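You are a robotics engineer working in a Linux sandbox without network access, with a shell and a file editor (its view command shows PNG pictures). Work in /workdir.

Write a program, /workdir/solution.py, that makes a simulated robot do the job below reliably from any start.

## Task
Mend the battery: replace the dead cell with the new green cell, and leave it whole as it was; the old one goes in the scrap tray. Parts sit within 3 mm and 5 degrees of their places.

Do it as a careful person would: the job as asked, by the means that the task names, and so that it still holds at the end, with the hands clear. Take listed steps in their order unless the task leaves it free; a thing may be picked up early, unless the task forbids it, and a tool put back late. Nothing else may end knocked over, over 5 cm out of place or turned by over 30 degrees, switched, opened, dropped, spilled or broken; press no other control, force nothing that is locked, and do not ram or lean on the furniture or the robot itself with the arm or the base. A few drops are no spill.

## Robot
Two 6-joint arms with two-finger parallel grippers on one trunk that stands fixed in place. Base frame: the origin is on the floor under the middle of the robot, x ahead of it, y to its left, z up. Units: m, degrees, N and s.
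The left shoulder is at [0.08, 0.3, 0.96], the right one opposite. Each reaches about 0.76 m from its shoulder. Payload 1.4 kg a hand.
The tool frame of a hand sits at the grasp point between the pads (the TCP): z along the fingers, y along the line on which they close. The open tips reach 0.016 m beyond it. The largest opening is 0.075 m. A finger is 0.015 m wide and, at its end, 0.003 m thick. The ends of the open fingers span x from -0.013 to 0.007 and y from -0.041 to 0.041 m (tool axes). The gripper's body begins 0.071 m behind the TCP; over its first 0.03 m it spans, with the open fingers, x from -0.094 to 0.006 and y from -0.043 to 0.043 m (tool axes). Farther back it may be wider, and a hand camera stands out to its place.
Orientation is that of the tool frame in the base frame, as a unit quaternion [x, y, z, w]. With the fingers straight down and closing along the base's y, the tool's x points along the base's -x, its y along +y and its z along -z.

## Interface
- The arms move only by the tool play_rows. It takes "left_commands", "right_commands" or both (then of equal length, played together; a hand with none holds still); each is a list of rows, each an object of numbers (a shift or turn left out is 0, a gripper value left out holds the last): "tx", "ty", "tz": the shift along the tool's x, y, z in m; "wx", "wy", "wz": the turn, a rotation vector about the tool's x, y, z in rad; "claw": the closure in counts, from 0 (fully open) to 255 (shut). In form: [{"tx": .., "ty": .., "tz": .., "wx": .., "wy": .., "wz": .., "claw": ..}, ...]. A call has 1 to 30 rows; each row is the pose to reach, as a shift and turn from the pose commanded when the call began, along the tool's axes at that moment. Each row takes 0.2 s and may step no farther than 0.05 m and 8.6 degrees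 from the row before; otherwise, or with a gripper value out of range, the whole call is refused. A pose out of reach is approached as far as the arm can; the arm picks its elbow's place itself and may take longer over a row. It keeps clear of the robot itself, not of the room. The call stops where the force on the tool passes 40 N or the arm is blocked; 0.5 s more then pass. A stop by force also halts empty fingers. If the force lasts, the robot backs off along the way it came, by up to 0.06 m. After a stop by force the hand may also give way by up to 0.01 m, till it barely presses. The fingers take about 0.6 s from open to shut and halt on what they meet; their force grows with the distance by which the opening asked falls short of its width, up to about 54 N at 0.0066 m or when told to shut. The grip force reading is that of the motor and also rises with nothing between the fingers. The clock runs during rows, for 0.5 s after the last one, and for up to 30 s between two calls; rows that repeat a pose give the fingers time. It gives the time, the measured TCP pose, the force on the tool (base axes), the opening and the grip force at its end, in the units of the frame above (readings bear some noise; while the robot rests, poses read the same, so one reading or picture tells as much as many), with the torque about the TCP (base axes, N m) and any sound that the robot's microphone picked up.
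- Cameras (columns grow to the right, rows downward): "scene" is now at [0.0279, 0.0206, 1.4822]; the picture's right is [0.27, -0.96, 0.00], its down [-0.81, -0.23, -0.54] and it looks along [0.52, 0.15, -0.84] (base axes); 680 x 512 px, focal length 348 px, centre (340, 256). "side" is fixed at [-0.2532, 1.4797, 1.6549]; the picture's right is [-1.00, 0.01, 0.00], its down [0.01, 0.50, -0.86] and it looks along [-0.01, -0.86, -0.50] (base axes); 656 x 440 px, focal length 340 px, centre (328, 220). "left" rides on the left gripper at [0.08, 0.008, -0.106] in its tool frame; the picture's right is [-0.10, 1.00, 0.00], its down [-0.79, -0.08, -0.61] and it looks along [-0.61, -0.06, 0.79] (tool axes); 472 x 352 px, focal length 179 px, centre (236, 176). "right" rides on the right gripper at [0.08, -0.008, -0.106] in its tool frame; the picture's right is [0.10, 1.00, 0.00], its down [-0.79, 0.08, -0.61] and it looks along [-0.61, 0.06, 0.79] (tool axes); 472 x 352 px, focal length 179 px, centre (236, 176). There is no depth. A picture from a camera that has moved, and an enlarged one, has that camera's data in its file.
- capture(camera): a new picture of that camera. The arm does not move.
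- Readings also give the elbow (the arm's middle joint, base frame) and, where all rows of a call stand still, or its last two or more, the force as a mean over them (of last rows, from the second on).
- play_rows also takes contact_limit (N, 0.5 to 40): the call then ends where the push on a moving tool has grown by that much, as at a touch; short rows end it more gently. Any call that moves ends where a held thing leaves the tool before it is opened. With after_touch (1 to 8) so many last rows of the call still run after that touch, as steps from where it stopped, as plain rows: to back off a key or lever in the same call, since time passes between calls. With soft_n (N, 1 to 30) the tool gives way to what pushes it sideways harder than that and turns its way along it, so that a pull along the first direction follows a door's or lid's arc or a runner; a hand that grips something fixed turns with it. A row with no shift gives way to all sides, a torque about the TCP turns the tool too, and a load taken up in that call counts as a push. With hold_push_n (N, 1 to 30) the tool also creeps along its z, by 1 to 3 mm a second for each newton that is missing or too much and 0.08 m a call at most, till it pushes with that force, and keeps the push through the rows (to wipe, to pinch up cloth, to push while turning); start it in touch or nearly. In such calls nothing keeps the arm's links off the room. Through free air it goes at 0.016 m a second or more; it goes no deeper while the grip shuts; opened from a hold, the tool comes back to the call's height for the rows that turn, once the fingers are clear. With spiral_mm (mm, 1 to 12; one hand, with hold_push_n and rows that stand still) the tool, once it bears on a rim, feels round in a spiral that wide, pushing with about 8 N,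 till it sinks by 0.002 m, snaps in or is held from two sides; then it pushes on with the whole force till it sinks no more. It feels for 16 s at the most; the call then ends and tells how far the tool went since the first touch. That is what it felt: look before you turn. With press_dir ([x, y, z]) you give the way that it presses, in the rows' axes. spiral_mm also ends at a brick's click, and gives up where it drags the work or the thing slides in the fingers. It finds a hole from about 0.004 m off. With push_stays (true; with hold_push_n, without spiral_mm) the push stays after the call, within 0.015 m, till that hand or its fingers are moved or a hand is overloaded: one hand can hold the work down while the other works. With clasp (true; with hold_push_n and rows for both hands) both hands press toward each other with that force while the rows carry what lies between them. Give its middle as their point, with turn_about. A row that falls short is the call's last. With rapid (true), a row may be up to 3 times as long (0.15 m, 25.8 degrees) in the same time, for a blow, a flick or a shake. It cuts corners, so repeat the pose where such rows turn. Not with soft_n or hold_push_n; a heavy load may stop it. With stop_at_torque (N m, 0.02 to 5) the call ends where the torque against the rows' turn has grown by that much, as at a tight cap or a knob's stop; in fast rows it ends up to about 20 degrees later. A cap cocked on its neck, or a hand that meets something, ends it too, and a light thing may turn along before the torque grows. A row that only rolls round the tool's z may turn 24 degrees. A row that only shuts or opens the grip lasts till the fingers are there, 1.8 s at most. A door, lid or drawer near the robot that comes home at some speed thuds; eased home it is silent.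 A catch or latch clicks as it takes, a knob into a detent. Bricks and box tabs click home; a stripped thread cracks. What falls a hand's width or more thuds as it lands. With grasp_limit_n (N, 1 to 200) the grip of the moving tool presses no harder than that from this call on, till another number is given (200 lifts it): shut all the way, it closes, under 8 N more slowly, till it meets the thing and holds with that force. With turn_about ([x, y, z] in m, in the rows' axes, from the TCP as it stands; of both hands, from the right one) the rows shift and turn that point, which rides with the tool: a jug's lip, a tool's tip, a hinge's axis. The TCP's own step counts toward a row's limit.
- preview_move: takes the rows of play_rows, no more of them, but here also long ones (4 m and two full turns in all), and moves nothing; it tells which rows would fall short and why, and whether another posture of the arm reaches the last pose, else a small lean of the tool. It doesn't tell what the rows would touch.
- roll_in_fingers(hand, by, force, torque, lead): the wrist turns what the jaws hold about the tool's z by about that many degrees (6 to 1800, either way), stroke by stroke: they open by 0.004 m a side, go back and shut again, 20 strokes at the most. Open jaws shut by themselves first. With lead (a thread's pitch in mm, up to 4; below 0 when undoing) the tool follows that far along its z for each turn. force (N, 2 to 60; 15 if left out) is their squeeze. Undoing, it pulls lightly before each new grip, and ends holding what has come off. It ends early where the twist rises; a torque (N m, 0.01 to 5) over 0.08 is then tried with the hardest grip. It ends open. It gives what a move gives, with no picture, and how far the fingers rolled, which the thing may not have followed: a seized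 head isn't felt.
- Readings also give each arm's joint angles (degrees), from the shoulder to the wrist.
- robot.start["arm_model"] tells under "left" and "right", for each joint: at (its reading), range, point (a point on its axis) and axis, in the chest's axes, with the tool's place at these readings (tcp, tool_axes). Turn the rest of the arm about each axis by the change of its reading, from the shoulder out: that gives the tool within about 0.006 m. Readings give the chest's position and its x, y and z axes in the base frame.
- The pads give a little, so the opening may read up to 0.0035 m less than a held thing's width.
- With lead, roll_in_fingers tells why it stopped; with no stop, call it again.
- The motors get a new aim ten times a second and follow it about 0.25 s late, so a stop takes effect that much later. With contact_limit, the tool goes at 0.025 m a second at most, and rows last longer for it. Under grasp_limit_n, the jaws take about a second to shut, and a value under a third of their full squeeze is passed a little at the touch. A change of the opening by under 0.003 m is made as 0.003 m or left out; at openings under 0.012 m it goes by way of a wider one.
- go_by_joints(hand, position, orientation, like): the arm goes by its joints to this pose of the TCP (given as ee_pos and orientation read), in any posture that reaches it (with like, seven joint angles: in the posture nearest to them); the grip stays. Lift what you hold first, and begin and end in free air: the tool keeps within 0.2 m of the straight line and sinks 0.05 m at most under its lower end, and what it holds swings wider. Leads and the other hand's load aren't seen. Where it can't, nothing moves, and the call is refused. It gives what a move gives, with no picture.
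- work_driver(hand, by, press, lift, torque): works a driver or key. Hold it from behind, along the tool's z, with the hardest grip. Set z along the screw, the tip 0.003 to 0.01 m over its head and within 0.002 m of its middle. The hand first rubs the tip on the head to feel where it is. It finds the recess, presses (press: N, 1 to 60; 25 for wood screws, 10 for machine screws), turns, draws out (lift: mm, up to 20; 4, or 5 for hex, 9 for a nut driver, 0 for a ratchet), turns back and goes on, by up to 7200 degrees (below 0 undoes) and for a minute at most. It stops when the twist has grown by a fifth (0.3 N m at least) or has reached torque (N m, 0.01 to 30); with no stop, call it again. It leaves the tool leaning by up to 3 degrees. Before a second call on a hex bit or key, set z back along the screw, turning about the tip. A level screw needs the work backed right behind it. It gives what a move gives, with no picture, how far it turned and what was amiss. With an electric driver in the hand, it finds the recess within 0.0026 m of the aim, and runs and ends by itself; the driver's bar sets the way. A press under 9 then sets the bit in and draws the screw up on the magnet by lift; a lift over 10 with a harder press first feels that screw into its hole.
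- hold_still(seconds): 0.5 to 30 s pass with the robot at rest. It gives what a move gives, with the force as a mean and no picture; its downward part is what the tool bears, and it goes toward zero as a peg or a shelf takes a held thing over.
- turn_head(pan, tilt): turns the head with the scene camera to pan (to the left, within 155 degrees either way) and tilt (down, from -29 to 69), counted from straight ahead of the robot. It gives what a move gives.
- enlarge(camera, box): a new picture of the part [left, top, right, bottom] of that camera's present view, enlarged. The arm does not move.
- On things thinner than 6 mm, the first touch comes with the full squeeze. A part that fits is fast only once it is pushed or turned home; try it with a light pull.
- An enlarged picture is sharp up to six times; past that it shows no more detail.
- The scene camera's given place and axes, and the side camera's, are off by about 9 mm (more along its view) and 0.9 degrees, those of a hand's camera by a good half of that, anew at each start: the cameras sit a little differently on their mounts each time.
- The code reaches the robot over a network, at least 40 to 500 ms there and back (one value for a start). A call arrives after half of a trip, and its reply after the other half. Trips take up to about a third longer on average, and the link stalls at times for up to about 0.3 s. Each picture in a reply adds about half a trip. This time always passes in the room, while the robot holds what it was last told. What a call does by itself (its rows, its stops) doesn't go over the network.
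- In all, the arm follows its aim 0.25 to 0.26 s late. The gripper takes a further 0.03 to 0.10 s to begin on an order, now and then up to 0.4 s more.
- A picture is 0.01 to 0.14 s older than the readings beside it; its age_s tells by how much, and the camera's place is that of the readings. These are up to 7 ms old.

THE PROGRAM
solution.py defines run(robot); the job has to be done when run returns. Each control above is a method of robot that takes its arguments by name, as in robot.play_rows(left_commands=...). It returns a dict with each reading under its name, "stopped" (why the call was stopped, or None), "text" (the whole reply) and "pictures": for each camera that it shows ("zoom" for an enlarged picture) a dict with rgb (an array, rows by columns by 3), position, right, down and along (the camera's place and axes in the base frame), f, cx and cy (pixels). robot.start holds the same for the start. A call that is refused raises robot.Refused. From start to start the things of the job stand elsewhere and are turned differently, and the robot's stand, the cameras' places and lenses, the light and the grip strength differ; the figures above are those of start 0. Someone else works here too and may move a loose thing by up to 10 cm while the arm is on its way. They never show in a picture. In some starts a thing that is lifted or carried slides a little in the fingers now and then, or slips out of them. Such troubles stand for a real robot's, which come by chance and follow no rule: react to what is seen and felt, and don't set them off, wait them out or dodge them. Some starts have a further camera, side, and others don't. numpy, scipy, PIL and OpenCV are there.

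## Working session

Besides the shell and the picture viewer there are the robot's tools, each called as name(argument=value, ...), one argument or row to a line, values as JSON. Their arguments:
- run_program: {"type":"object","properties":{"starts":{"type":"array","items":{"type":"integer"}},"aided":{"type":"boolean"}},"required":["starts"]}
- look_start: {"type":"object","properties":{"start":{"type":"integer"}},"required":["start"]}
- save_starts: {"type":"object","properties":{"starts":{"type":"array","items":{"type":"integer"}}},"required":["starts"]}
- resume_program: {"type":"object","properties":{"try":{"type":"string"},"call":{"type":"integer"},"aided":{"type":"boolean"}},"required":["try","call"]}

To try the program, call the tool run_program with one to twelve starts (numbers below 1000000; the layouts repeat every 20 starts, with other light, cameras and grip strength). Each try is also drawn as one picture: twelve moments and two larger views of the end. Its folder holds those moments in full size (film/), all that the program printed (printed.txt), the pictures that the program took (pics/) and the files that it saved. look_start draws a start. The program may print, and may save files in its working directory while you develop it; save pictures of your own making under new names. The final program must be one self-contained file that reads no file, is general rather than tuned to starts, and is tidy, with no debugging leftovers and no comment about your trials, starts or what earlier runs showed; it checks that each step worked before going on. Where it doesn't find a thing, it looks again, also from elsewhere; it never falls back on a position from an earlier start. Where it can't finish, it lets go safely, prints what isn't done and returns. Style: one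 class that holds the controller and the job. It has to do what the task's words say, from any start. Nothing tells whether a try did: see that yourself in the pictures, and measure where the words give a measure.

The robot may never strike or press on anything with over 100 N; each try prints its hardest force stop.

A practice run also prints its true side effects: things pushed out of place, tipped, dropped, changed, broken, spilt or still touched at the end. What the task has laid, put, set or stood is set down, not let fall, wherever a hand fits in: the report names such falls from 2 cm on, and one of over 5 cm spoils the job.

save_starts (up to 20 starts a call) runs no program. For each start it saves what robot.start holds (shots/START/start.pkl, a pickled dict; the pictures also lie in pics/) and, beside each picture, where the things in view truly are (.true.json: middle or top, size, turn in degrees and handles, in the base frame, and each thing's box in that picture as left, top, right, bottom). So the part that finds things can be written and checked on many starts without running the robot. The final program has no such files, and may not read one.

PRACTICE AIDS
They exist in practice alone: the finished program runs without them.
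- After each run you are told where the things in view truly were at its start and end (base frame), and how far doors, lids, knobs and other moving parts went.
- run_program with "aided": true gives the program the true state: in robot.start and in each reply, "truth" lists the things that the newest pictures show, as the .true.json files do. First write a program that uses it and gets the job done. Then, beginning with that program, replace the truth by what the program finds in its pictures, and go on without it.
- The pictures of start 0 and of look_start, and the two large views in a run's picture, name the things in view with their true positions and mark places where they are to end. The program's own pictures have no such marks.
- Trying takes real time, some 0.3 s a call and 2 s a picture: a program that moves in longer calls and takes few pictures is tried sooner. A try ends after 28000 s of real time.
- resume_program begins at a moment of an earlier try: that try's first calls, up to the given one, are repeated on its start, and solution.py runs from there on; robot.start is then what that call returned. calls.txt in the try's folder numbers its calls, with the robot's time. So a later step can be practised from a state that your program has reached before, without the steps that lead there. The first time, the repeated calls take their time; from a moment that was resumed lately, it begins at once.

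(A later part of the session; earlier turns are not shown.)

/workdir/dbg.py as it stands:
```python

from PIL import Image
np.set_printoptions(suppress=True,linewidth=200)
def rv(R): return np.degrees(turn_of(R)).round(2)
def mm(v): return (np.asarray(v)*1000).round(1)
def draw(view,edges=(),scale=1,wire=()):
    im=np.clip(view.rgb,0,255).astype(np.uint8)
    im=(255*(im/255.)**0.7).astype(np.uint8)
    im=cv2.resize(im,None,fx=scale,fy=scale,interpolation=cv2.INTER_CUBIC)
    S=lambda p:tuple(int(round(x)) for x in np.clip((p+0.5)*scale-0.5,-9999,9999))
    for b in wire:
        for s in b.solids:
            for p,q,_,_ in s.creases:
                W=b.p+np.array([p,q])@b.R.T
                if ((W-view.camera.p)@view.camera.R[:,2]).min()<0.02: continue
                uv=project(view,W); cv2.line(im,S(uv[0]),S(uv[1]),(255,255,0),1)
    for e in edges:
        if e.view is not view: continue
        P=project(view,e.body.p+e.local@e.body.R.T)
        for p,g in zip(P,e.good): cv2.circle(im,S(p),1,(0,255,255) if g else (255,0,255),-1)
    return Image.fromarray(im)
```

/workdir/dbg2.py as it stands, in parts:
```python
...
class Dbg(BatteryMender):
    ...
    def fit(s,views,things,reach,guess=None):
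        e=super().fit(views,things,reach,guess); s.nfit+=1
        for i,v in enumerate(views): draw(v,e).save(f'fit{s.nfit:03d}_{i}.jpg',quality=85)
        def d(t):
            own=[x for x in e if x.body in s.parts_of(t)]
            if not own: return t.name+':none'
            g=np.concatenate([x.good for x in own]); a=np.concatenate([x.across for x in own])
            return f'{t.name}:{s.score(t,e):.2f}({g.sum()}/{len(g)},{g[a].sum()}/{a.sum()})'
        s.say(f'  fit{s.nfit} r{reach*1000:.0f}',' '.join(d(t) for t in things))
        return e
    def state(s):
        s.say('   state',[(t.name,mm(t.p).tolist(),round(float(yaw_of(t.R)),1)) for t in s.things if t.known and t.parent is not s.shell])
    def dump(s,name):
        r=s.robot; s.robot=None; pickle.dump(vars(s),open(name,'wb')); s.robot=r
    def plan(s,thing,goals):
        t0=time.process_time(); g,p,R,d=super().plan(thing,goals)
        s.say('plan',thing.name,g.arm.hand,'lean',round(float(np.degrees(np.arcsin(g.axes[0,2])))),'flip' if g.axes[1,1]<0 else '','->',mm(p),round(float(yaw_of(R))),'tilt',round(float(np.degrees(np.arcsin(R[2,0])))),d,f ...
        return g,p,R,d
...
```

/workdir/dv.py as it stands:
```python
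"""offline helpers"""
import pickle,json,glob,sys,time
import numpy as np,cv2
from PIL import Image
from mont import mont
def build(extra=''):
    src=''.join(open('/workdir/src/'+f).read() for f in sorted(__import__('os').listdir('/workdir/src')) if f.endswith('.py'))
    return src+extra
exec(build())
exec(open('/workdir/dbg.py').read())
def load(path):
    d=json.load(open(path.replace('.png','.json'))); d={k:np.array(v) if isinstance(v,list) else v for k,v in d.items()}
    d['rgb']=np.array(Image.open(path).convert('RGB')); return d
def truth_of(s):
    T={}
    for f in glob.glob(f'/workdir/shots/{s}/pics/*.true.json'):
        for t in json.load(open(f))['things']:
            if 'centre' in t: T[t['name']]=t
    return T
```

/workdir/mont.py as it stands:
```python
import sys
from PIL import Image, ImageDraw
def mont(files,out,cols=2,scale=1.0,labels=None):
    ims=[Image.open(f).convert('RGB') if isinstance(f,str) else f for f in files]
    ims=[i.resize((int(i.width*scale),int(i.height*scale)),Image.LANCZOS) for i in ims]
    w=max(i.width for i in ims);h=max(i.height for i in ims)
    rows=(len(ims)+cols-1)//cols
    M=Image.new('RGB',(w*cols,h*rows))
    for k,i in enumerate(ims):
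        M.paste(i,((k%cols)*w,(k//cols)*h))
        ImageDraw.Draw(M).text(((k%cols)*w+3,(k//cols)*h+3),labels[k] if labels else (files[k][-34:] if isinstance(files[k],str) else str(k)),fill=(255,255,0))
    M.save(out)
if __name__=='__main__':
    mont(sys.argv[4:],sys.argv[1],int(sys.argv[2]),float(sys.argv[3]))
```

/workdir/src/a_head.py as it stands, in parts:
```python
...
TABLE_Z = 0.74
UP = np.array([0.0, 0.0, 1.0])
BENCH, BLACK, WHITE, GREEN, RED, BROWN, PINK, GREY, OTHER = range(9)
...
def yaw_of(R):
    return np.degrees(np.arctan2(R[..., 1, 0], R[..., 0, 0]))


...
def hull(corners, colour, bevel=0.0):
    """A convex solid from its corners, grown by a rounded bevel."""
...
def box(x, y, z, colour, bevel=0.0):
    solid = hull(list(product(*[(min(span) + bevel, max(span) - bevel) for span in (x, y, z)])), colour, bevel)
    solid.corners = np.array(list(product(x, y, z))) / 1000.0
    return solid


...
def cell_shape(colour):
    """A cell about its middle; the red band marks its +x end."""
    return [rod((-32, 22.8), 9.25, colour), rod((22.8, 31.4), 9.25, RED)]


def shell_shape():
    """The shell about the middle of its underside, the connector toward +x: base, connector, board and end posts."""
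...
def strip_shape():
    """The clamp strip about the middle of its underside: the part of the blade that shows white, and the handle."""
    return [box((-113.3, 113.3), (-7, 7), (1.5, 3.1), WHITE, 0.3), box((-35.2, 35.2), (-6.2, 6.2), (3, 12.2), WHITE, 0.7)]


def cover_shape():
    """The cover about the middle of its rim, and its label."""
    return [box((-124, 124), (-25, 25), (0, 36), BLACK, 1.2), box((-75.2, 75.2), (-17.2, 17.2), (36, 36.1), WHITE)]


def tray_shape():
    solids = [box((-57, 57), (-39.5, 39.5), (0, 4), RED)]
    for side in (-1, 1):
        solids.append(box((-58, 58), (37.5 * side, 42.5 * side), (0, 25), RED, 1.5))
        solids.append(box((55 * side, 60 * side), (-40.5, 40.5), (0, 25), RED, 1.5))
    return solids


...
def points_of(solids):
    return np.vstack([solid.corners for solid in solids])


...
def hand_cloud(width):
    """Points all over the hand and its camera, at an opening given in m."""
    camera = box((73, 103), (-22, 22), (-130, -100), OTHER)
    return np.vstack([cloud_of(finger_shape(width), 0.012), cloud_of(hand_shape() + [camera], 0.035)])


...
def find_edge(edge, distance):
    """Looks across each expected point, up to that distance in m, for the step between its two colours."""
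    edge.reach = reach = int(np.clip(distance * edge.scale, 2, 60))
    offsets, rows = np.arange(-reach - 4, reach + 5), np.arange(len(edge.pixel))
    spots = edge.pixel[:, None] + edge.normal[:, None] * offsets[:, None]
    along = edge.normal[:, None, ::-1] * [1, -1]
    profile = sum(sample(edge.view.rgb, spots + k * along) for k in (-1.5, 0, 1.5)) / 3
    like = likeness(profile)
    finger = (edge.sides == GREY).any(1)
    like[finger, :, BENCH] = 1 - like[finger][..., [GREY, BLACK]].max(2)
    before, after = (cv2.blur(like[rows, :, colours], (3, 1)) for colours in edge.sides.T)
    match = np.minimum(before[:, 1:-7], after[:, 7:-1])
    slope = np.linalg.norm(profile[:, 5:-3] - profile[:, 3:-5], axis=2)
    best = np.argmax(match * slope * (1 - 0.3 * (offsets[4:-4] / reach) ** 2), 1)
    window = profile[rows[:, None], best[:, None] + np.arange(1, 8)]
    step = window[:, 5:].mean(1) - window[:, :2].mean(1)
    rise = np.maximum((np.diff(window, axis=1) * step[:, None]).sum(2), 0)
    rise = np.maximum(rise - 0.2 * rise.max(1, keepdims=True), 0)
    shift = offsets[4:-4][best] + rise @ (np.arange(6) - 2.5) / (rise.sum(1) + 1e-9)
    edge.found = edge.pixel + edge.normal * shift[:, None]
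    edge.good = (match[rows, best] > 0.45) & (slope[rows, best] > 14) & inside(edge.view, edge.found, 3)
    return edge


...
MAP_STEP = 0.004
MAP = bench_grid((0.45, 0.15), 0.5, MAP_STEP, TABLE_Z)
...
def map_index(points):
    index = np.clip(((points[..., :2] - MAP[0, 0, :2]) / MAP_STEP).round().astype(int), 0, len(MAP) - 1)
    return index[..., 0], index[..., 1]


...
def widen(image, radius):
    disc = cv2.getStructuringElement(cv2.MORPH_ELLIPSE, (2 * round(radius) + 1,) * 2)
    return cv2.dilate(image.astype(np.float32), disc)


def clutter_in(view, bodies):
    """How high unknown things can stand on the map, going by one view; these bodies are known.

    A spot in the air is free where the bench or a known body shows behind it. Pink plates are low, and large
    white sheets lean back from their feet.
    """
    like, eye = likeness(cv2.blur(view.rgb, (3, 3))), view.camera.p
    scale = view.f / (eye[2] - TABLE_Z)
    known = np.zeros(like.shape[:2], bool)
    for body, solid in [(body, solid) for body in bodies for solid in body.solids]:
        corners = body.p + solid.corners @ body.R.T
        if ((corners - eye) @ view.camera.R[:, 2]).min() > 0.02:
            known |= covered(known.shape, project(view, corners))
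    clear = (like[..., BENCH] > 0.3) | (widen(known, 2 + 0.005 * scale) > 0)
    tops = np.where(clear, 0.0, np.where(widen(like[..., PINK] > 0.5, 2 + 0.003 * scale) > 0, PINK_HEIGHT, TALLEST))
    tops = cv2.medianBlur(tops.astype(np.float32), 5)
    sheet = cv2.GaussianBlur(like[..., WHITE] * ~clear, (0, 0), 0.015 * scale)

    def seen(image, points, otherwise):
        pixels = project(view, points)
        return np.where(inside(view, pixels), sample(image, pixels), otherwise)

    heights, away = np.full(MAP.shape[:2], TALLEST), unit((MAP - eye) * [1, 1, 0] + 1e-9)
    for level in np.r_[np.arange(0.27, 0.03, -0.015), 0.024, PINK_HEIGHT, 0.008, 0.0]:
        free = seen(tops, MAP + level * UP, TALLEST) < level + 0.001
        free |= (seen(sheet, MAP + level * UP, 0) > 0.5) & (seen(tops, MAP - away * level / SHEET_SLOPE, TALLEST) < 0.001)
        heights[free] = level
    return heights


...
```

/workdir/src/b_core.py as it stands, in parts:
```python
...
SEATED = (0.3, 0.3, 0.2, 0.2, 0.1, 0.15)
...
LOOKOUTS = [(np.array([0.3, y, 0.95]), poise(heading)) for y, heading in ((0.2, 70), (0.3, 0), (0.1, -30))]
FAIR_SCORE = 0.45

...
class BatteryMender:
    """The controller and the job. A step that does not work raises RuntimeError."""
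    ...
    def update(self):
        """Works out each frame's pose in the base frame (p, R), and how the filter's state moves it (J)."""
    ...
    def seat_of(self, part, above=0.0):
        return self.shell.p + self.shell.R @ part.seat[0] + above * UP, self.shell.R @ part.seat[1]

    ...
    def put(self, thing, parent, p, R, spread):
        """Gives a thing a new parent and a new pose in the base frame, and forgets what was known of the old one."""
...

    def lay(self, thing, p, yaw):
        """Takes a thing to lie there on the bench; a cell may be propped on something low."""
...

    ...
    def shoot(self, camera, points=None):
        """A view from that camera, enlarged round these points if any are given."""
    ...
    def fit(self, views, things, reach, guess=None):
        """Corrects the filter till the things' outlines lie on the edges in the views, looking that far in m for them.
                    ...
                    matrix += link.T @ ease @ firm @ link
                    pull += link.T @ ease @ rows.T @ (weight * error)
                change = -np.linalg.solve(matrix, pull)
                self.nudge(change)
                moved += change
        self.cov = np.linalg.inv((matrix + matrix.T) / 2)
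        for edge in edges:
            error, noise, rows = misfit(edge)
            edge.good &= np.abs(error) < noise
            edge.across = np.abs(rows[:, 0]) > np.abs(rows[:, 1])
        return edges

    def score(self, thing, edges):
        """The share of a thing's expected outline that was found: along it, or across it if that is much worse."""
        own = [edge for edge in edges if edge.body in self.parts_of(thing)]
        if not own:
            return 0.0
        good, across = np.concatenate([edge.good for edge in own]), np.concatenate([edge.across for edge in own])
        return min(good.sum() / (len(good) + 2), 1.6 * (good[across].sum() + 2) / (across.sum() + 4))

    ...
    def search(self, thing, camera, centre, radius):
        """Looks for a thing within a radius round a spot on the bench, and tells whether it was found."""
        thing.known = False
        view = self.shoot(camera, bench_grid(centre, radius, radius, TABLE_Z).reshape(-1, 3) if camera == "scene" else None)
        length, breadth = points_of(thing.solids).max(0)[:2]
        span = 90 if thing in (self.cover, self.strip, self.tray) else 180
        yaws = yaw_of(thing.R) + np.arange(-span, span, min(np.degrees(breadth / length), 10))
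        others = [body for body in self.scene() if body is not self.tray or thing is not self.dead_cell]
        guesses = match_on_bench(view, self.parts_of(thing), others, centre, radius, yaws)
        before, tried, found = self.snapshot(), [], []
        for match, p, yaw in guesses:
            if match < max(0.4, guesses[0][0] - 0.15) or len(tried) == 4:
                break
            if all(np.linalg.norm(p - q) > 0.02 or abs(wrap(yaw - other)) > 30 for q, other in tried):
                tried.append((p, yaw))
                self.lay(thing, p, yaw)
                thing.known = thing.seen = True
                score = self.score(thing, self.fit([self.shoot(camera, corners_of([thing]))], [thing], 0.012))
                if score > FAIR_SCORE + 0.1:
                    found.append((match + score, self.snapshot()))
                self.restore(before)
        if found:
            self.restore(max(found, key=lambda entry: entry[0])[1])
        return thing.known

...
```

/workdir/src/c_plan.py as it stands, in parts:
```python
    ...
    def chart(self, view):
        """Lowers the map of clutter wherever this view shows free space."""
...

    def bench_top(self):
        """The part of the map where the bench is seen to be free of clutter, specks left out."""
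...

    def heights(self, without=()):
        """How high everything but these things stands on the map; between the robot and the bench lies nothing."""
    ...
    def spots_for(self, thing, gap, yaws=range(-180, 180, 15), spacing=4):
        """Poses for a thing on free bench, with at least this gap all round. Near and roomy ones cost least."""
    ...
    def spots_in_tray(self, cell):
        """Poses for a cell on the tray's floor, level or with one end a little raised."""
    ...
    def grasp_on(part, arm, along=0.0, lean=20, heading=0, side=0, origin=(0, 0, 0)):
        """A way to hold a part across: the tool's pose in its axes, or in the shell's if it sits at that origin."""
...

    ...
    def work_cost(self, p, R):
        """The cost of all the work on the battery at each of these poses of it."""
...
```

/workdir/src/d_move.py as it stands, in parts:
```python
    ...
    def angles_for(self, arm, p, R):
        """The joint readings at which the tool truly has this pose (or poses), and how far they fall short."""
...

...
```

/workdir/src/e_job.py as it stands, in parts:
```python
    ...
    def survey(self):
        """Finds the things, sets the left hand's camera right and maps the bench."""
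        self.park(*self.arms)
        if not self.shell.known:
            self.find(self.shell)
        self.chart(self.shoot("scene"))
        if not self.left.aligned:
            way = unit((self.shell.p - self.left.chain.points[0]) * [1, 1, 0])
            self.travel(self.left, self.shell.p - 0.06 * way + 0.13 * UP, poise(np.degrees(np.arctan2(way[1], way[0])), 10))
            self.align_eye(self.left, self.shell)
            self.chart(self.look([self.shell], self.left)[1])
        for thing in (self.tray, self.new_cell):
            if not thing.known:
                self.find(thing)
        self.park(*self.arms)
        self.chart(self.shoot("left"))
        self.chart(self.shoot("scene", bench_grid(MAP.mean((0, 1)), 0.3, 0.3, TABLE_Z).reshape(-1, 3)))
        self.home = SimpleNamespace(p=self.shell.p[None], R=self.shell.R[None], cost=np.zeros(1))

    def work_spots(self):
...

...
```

View /workdir/v/a.png

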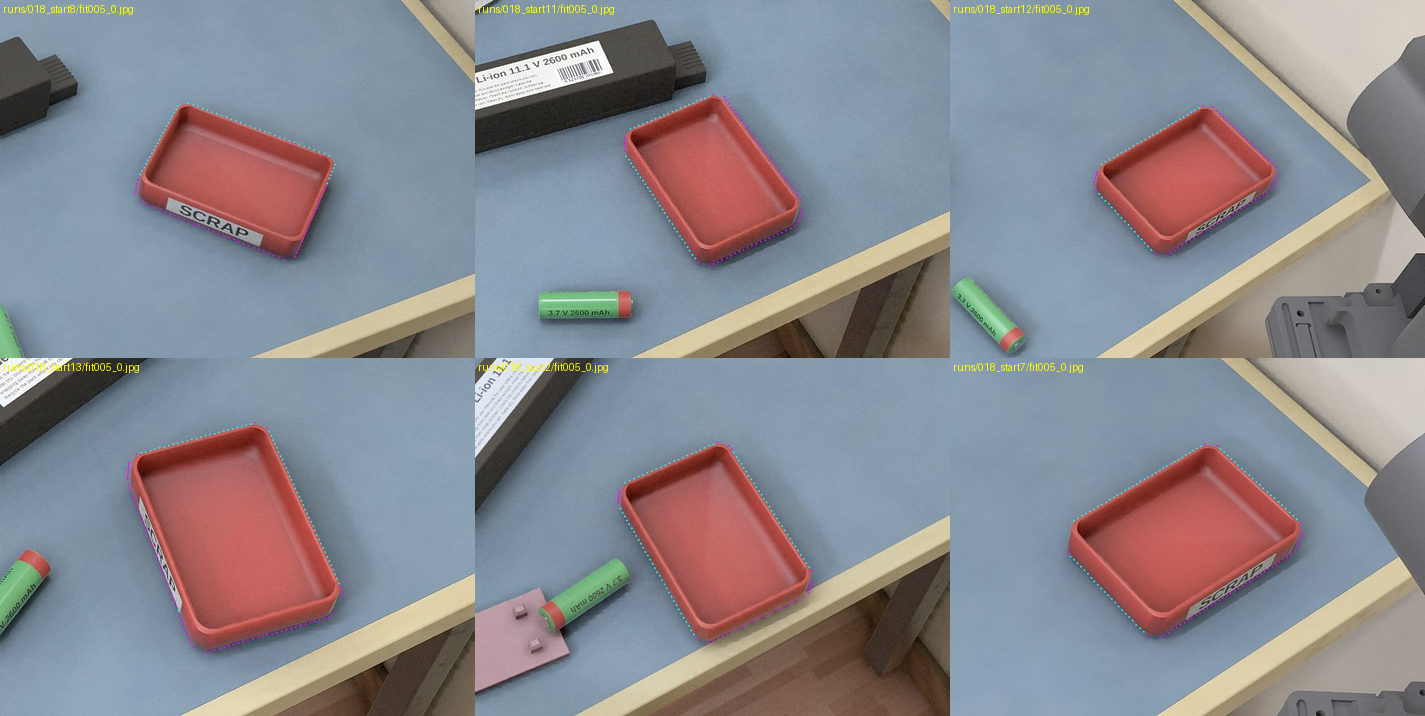

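```bash
cd /workdir && ls runs/018_start7/pics | head -30 | tr '\n' ' '; cat runs/018_start7/calls.txt | cut -c1-100 | head -14; df -h . | tail -1; du -sh runs; python - <<'E'
from dv import *
ims=[]
for s in (2,5,7,13,14,17,19):
    st=pickle.load(open(f'runs/018_start{s}/state.pkl','rb')); m=BatteryMender.__new__(BatteryMender); vars(m).update(st)
    H=m.heights(); im=cv2.applyColorMap((np.sqrt(H/0.3)*255).clip(0,255).astype(np.uint8),cv2.COLORMAP_TURBO)[...,::-1].copy(); im[m.bench_top()&(H==0)]=(200,200,200)
    ims.append(Image.fromarray(im[::-1,::-1]))
mont(ims,'v/a.png',4,1.6,[str(s) for s in (2,5,7,13,14,17,19)])
E
```

```text
000_left.json 000_left.png 000_right.json 000_right.png 000_scene.json 000_scene.png 000_side.json 000_side.png 008_zoom.json 008_zoom.png 009_zoom.json 009_zoom.png 010_zoom.json 010_zoom.png 011_scene.json 011_scene.png 014_left.json 014_left.png 015_zoom.json 015_zoom.png 017_left.json 017_left.png 021_zoom.json 021_zoom.png 022_zoom.json 022_zoom.png 023_zoom.json 023_zoom.png 024_zoom.json 024_zoom.png 1 0.8 s play_rows
2 3.5 s play_rows
3 4.4 s play_rows
4 5.2 s play_rows
5 7.2 s play_rows
6 8.1 s play_rows
7 8.2 s enlarge
8 8.7 s enlarge
9 9.0 s enlarge
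10 9.3 s capture
11 13.1 s play_rows
12 13.9 s play_rows
13 14.1 s capture
14 14.4 s enlarge
/dev/vda        252G  2.6G   79G   4% /
951M	runs
```

View /workdir/v/a.png

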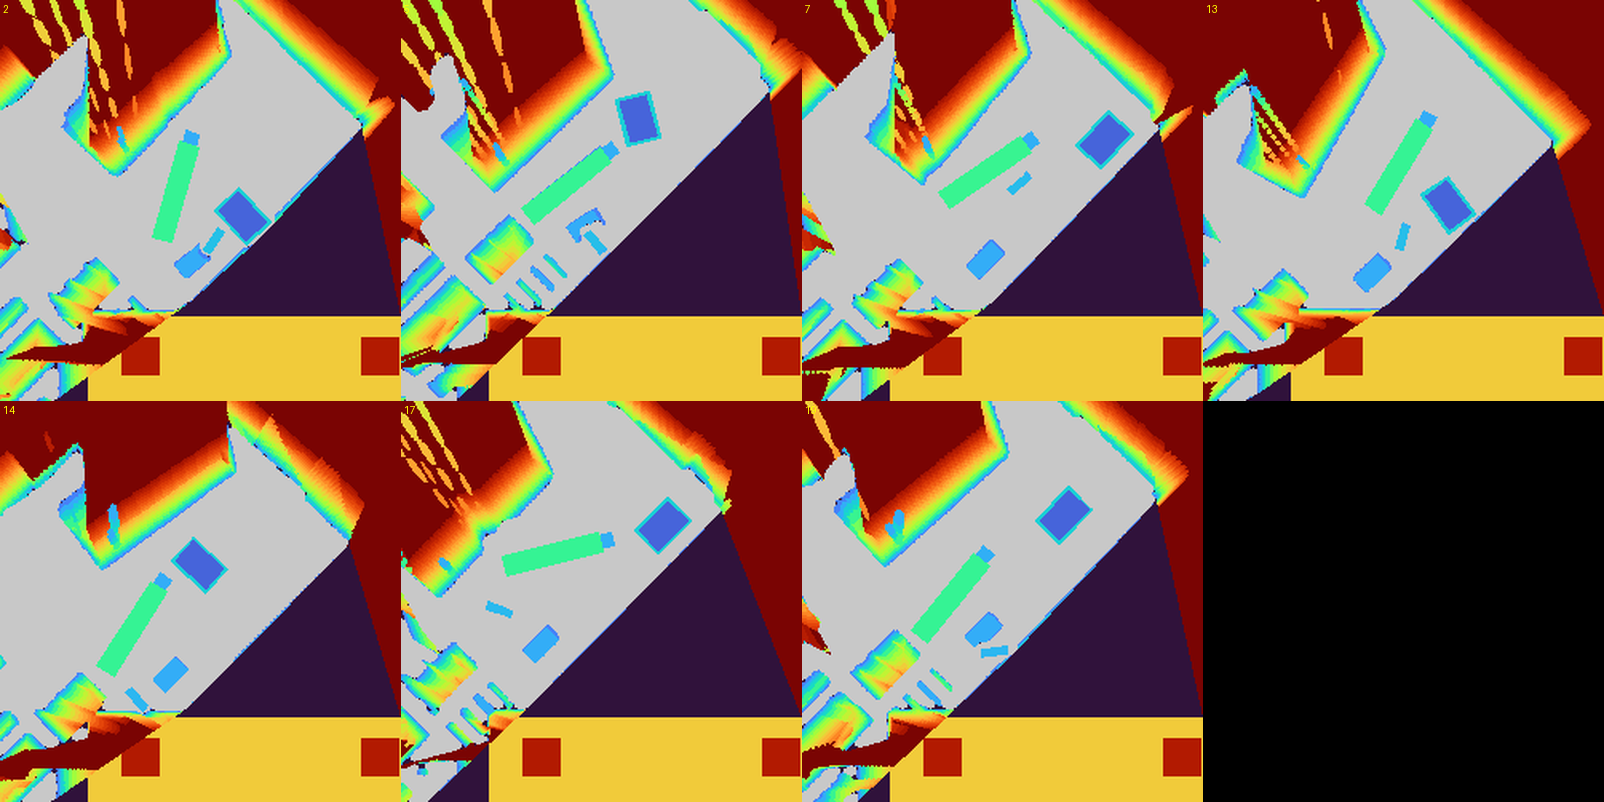

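```bash
cd /workdir && python - <<'E'
def sub(p,a,b):
    s=open(p).read(); assert s.count(a)==1,(p,a,s.count(a)); open(p,'w').write(s.replace(a,b))
sub('src/a_head.py','''    solids = [box((-57, 57), (-39.5, 39.5), (0, 4), RED)]
    for side in (-1, 1):
        solids.append(box((-58, 58), (37.5 * side, 42.5 * side), (0, 25), RED, 1.5))
        solids.append(box((55 * side, 60 * side), (-40.5, 40.5), (0, 25), RED, 1.5))
    return solids
''','''    """The tray about the middle of its underside: its floor, and its wall piece by piece."""
    ring = [(58.8, 35.5), (53, 41.3), (-53, 41.3), (-58.8, 35.5), (-58.8, -35.5), (-53, -41.3), (53, -41.3), (58.8, -35.5)]
    walls = [hull([(x * inward, y * inward, z) for x, y in pair for inward in (1, 0.96) for z in (1.2, 23.8)], RED, 1.2)
             for pair in zip(ring, ring[1:] + ring[:1])]
    return [box((-56, 56), (-38.5, 38.5), (0, 4), RED)] + walls
''')
sub('src/a_head.py','''    like[finger, :, BENCH] = 1 - like[finger][..., [GREY, BLACK]].max(2)
''','''    like[finger, :, BENCH] = 1 - like[finger][..., [GREY, BLACK]].max(2)
    shaded = ~finger & (edge.sides != BLACK).all(1)
    like[shaded, :, BENCH] = like[shaded][..., [BENCH, GREY, BLACK]].max(2)
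''')
sub('src/a_head.py','''        heights[free] = level
    return heights
''','''        heights[free] = level
    return np.where(heights > 0, widen(heights, 2), 0)
''')
sub('src/b_core.py','edge.good &= np.abs(error) < noise','edge.good &= np.abs(error) < 2 * noise')
sub('src/b_core.py','''        """The share of a thing's expected outline that was found: along it, or across it if that is much worse."""
''','''        """The share of a thing's expected outline that was found; the edges that run across it count for half."""
''')
sub('src/b_core.py','''        return min(good.sum() / (len(good) + 2), 1.6 * (good[across].sum() + 2) / (across.sum() + 4))''',
'''        return np.sqrt(good[~across].sum() / ((~across).sum() + 1) * (good[across].sum() + 1) / (across.sum() + 2))''')
sub('src/b_core.py','FAIR_SCORE = 0.45','FAIR_SCORE = 0.5')
sub('src/b_core.py','score > FAIR_SCORE + 0.1','score > FAIR_SCORE')
sub('src/e_job.py','''        self.chart(self.shoot("scene"))
        if not self.left''','''        if not self.left''')
sub('dbg2.py','''        e=super().fit(views,things,reach,guess); s.nfit+=1
''','''        s.nfit+=1
        st={k:v for k,v in vars(s).items() if k in('frames','things','cov','trunk','arms','left','right','shell','cover','strip','cells','new_cell','tray','dead_cell','cameras')}
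        pickle.dump((st,[SimpleNamespace(**{**vars(v),'rgb':None}) for v in views],things,reach,guess),open(f'fit{s.nfit:03d}.pkl','wb'))
        e=super().fit(views,things,reach,guess)
''')
sub('dbg2.py','''    def state(s):''','''    def shoot(s,camera,points=None):
        v=super().shoot(camera,points); v.file=s.ncall; v.gain=s.gains[camera]; return v
    def state(s):''')
E
cat >> dv.py <<'E'
def state(path):
    m=BatteryMender.__new__(BatteryMender); vars(m).update(pickle.load(open(path,'rb'))); return m
def refit(run,n,fresh=False):
    st,views,things,reach,guess=pickle.load(open(f'{run}/fit{n:03d}.pkl','rb'))
    m=BatteryMender.__new__(BatteryMender); vars(m).update(st)
    if fresh:
        m.tray.solids=tray_shape(); m.strip.solids=strip_shape(); m.cover.solids=cover_shape(); m.shell.solids=shell_shape()
        for c in m.cells+[m.new_cell]: c.solids=cell_shape(c.solids[0].colour)
    for v in views: v.rgb=(load(glob.glob(f'{run}/pics/{v.file:03d}_*.png')[0])['rgb']*v.gain).astype(np.float32)
    return m,views,things,reach,guess
def mapim(m,extra=()):
    H=m.heights(); im=cv2.applyColorMap((np.sqrt(H/0.3)*255).clip(0,255).astype(np.uint8),cv2.COLORMAP_TURBO)[...,::-1].copy(); im[m.bench_top()&(H==0)]=(200,200,200)
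    im=cv2.resize(im,None,fx=3,fy=3,interpolation=cv2.INTER_NEAREST)
    for t,p,R,c in extra:
        P=p+points_of(t.solids)@R.T; q=((P[:,:2]-MAP[0,0,:2])/MAP_STEP*3+1)[:,::-1]
        cv2.polylines(im,[cv2.convexHull(q.astype(np.int32))],True,c,2)
    return Image.fromarray(im[::-1,::-1]).crop((60,130,660,640))
E
cat > t12.py <<'E'
from dv import *
def desc(g,p,R,d): return f"{g.arm.hand[0]} lean {np.degrees(np.arcsin(g.axes[0,2])):.0f}{' flip' if g.axes[1,1]<0 else ''} -> {p[:2].round(2)} {yaw_of(R):.0f} tilt {np.degrees(np.arcsin(R[2,0])):.0f} {d}"
ims=[];labs=[]
for run in sys.argv[1:]:
    m=state(run+'/state.pkl'); t0=time.time(); ex=[]; base=None; print('==',run)
    if not m.tray.known: continue
    m0=state(run+'/state.pkl')
    try:
        sp=m.work_spots(); here=m.work_cost(m.shell.p[None],m.shell.R[None])[0]; print(' here',round(here,1),'best',sp.cost[:1].round(1))
        if not here<sp.cost.min(initial=np.inf)+3:
            r=m.plan(m.shell,sp); print(' battery',desc(*r)); m.lay(m.shell,r[1],yaw_of(r[2])); ex.append((m.shell,r[1],r[2],(0,0,0))); print('  work cost',m.work_cost(m.shell.p[None],m.shell.R[None]).round(1))
        for part,c in ((m.cover,(255,0,255)),(m.strip,(255,255,255))):
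            g=m.grasp_on(part,m.left,*part.pull); m.left.grasp=g; T=(part.p+part.R@g.at+0.05*UP,part.R@g.axes)
            part.parent=m.left.tool; part.at=-g.at@g.axes; part.axes=g.axes.T; part.p=part.p+0.05*UP; part.fast=False; part.known=True
            r=m.plan(part,m.spots_for(part,0.02)); print(' ',part.name,desc(*r)); m.lay(part,r[1],yaw_of(r[2])); ex.append((part,r[1],r[2],c))
        D=m.dead_cell=m.cells[1]; m.new_cell.seat=D.seat
        for i in range(3):
            r=m.plan(D,m.spots_in_tray(D)); print('  dead',desc(*r)); m.lay(D,r[1],yaw_of(r[2])); D.known=True; ex.append((D,r[1],r[2],(120,60,0)))
            if r[3]: break
        for part in (m.new_cell,m.strip,m.cover):
            for i in range(3):
                p,R=m.seat_of(part); r=m.plan(part,SimpleNamespace(p=p[None],R=R[None],cost=np.zeros(1),within=[m.shell])); print('  in',part.name,desc(*r))
                if r[3]: m.put(part,m.shell,p,R,SEATED); part.fast=True; break
                m.lay(part,r[1],yaw_of(r[2])); ex.append((part,r[1],r[2],(0,140,0)))
        print('  home',desc(*m.plan(m.shell,m.home)),f'{time.time()-t0:.0f}s')
    except RuntimeError as e: print('  FAIL',e)
    ims.append(mapim(m0,ex)); labs.append(run[-7:])
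mont(ims,'v/a.png',4,0.75,labs)
E
python t12.py runs/018_start{2,5,7,13,14,17,19}
```

```text
== runs/018_start2
 here inf best [1.6]
 battery l lean 20 -> [0.47 0.25] -76 tilt 0 True
  work cost [0.1]
  cover l lean 30 -> [0.41 0.5 ] -15 tilt 0 True
  clamp strip l lean 18 -> [0.38 0.27] -75 tilt 0 True
  dead l lean 20 -> [0.41 0.04] 43 tilt 0 True
  in new cell l lean 0 flip -> [0.46 0.25] -76 tilt 0 True
  in clamp strip l lean 20 -> [0.46 0.25] -76 tilt 0 True
  in cover l lean 20 -> [0.47 0.25] -76 tilt 0 True
  home l lean 20 -> [0.47 0.21] -16 tilt 0 True 5s
== runs/018_start5
 here inf best [0.8]
 battery l lean 20 -> [0.49 0.21] -81 tilt 0 True
  work cost [0.]
  cover l lean 30 -> [0.51 0.55] 45 tilt 0 True
  clamp strip l lean 18 -> [0.48 0.02] -45 tilt 0 True
  dead l lean 28 -> [0.65 0.06] -15 tilt 12 True
  in new cell l lean 0 flip -> [0.49 0.21] -81 tilt 0 True
  in clamp strip l lean 10 -> [0.49 0.21] -81 tilt 0 True
  in cover l lean 20 -> [0.49 0.21] -81 tilt 0 True
  home l lean 20 -> [0.49 0.24] -51 tilt 0 True 2s
== runs/018_start7
 here inf best [2.1]
 battery l lean 20 -> [0.42 0.19] -95 tilt 0 True
  work cost [0.]
  cover l lean 30 -> [0.56 0.16] -60 tilt 0 True
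  clamp strip l lean 18 -> [0.35 0.35] -90 tilt 0 True
  dead r lean -35 flip -> [ 0.6  -0.11] 151 tilt 0 True
  in new cell l lean 20 -> [0.41 0.19] -95 tilt 0 True
  in clamp strip l lean 10 -> [0.41 0.19] -95 tilt 0 True
  in cover l lean 20 -> [0.42 0.19] -95 tilt 0 True
  home l lean 20 -> [0.52 0.19] -55 tilt 0 True 4s
== runs/018_start13
 here inf best [2.4]
 battery l lean 20 -> [0.55 0.14] -81 tilt 0 True
  work cost [1.1]
  cover l lean 30 -> [0.41 0.31] -75 tilt 0 True
  clamp strip l lean 18 -> [0.33 0.31] -75 tilt 0 True
  dead l lean 20 -> [0.44 0.04] 36 tilt -0 True
  in new cell l lean 20 -> [0.55 0.14] -81 tilt 0 True
  in clamp strip l lean 20 -> [0.55 0.14] -81 tilt 0 True
  in cover l lean 20 -> [0.55 0.14] -81 tilt 0 True
  home l lean 20 -> [0.53 0.16] -31 tilt 0 True 4s
== runs/018_start14
 here inf best [0.8]
 battery l lean 20 -> [0.38 0.32] -73 tilt 0 True
  work cost [0.1]
  cover l lean 30 -> [0.46 0.39] -75 tilt 0 True
  clamp strip l lean 18 -> [0.4  0.08] -60 tilt 0 True
  dead l lean 20 -> [0.54 0.15] 47 tilt 0 True
  FAIL there is no room to move the new cell
== runs/018_start17
 here inf best [0.8]
 battery l lean 20 -> [0.53 0.23] -86 tilt 0 True
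  work cost [0.]
  cover l lean 30 -> [0.35 0.43] 45 tilt 0 True
  clamp strip l lean 18 -> [0.45 0.21] -75 tilt 0 True
  dead l lean 35 -> [ 0.64 -0.  ] -30 tilt 12 True
  in new cell l lean -10 flip -> [0.52 0.23] -86 tilt 0 True
  in clamp strip l lean 20 -> [0.52 0.23] -86 tilt 0 True
  in cover l lean 20 -> [0.53 0.23] -86 tilt 0 True
  home l lean 20 -> [0.57 0.27] -76 tilt 0 True 3s
== runs/018_start19
 here inf best [1.]
 battery l lean 20 -> [0.47 0.26] -79 tilt 0 True
  work cost [0.]
  cover l lean 30 -> [0.57 0.23] -75 tilt 0 True
  clamp strip l lean 18 -> [0.45 0.47] -45 tilt 0 True
  dead l lean 35 -> [ 0.67 -0.  ] -30 tilt 12 True
  in new cell l lean 0 flip -> [0.46 0.26] -79 tilt 0 True
  in clamp strip l lean 10 -> [0.46 0.26] -79 tilt 0 True
  in cover l lean 20 -> [0.47 0.26] -79 tilt 0 True
  home l lean 20 -> [0.46 0.28] -39 tilt 0 True 3s
```

View /workdir/v/a.png

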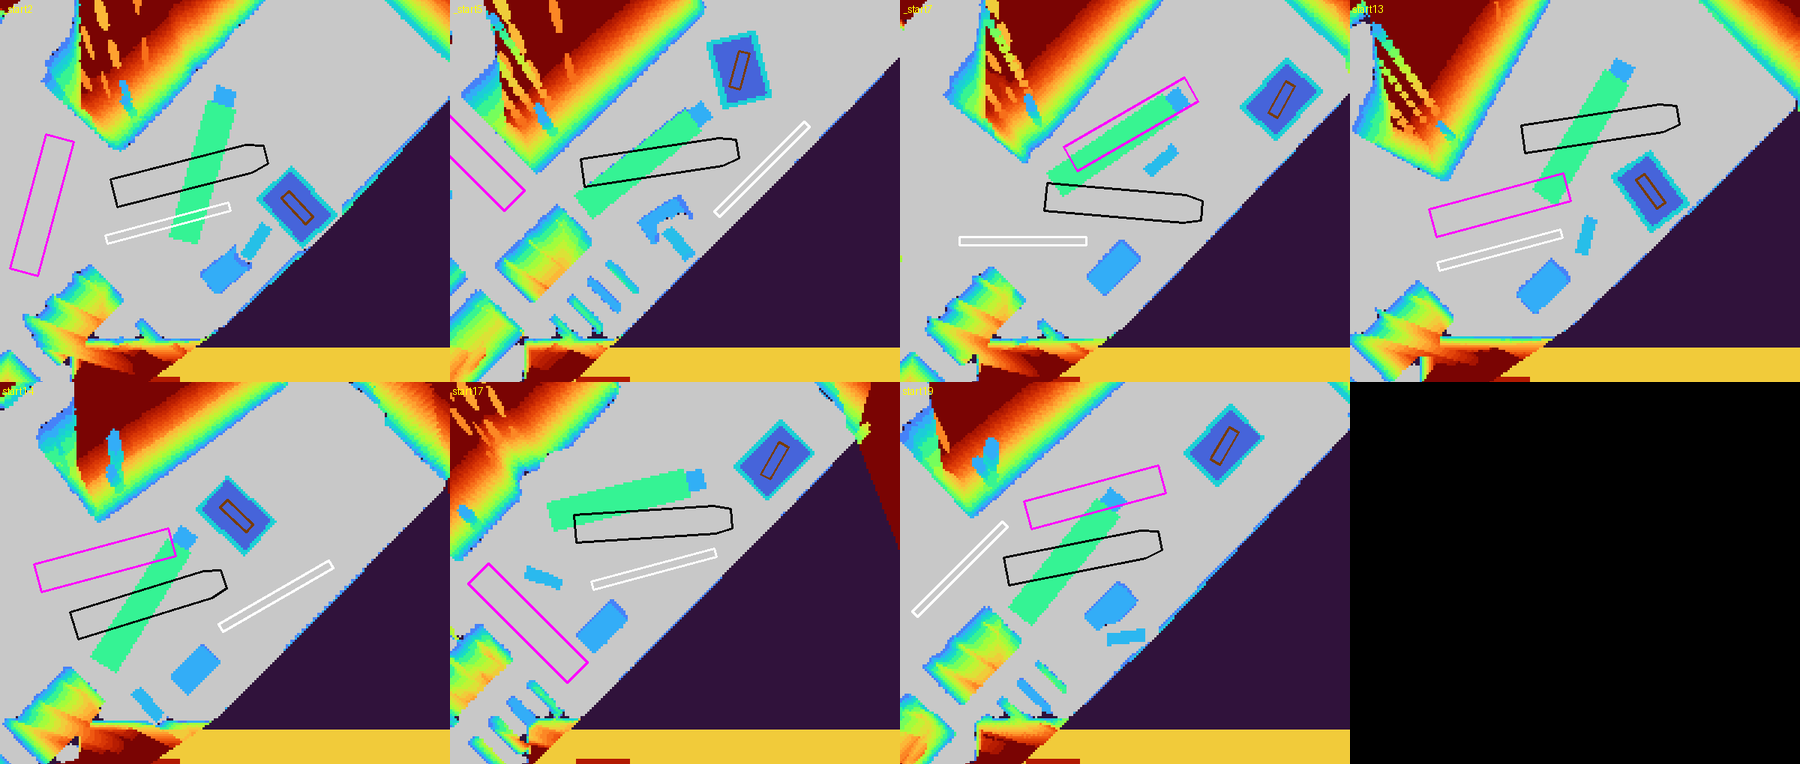

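```bash
cd /workdir && python - <<'E'
from dv import *
m=state('runs/018_start14/state.pkl'); c=m.new_cell
m.clutter[:]=np.where(m.clutter>0.1,0.02,m.clutter)
maps=m.maps([c]); print(np.degrees(m.left.joints.errors).round(1))
for side in (0,-12,12):
  for lean in (-30,-25,-20,-15,-10,0,10):
    g=m.grasp_on(c,m.left,0,lean,180,side); p,R=c.p+c.R@g.at,c.R@g.axes
    cl=hand_cloud(0.032); P=p+cl@R.T; h=P[:,2]-TABLE_Z-maps[0][map_index(P)]; 
    q,e=m.angles_for(m.left,p,R); print(side,lean,'head',mm(h.min()),mm(cl[np.argmin(h)]),mm(P[np.argmin(h)]),np.degrees(q).round(),mm(e))
E
```

```text
[-0.  -0.3 -0.2 -1.   1.1  0.8]
0 -30 head -28.0 [-96. -46. -54.] [323.1 351.2 756.1] [-21.  39. 129.  43.  79.  17.] 0.0
0 -25 head -17.9 [-96. -46. -54.] [322.3 350.4 766.2] [-20.  34. 133.  39.  80.  19.] 0.0
0 -20 head -7.9 [-96. -46. -54.] [320.8 349.1 776.2] [-19.  29. 138.  34.  81.  20.] 0.0
0 -15 head 1.9 [-96. -46. -54.] [318.7 347.2 786. ] [-18.  24. 142.  30.  83.  22.] 0.0
0 -10 head 4.0 [ -3.5 -18.6  16. ] [220.  296.4 744. ] [-16.  19. 147.  25.  84.  24.] 0.0
0 0 head -15.3 [ 10.  46. -54.] [168.3 336.9 814.7] [-12.  10. 155.  17.  89.  28.] 0.0
0 10 head -146.1 [  94.   22. -110.] [106.9 250.5 853.9] [ -7.   2. 163.   9.  94.  34.] 0.0
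-12 -30 head -18.6 [-96. -46. -54.] [321.3 353.4 765.5] [-27.  38. 131.  40.  71.   6.] 0.0
-12 -25 head -14.2 [-43.  46. -79.] [225.4 404.  800.8] [-27.  33. 136.  35.  72.   8.] 0.0
-12 -20 head -7.7 [-43.  46. -79.] [220.2 401.2 807.3] [-26.  28. 141.  30.  73.  10.] 0.0
-12 -15 head -16.8 [-43.  46. -79.] [214.6 397.9 813.2] [-26.  23. 146.  25.  73.  12.] 0.0
-12 -10 head -11.4 [-43.  46. -79.] [208.7 394.1 818.6] [-25.  18. 150.  20.  75.  14.] 0.0
-12 0 head -145.1 [ 103.   22. -100.] [ 99.9 274.7 854.9] [-23.   8. 160.  10.  77.  18.] 0.0
-12 10 head -164.0 [ 103.   22. -100.] [ 89.  259.6 836. ] [-20.  -1. 169.   1.  81.  23.] 0.0
12 -30 head -37.7 [-96. -46. -54.] [323.6 350.4 746.4] [-16.  41. 125.  48.  85.  27.] 0.0
12 -25 head -27.8 [-96. -46. -54.] [324.2 348.1 756.3] [-14.  37. 129.  44.  87.  29.] 0.0
12 -20 head -18.1 [-96. -46. -54.] [324.1 345.2 766. ] [-12.  32. 133.  40.  89.  30.] 0.0
12 -15 head -8.5 [-96. -46. -54.] [323.3 341.8 775.6] [-11.  28. 137.  36.  91.  32.] 0.0
12 -10 head 0.2 [ -3.5 -18.6  16. ] [219.  297.3 740.2] [ -8.  24. 141.  32.  93.  34.] 0.0
12 0 head -7.1 [ 103.  -22. -100.] [159.3 207.6 854.9] [ -3.  16. 148.  25.  98.  38.] 0.0
12 10 head -26.0 [ 103.  -22. -100.] [143.  198.6 836. ] [  3.  10. 155.  18. 104.  43.] 0.0
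```

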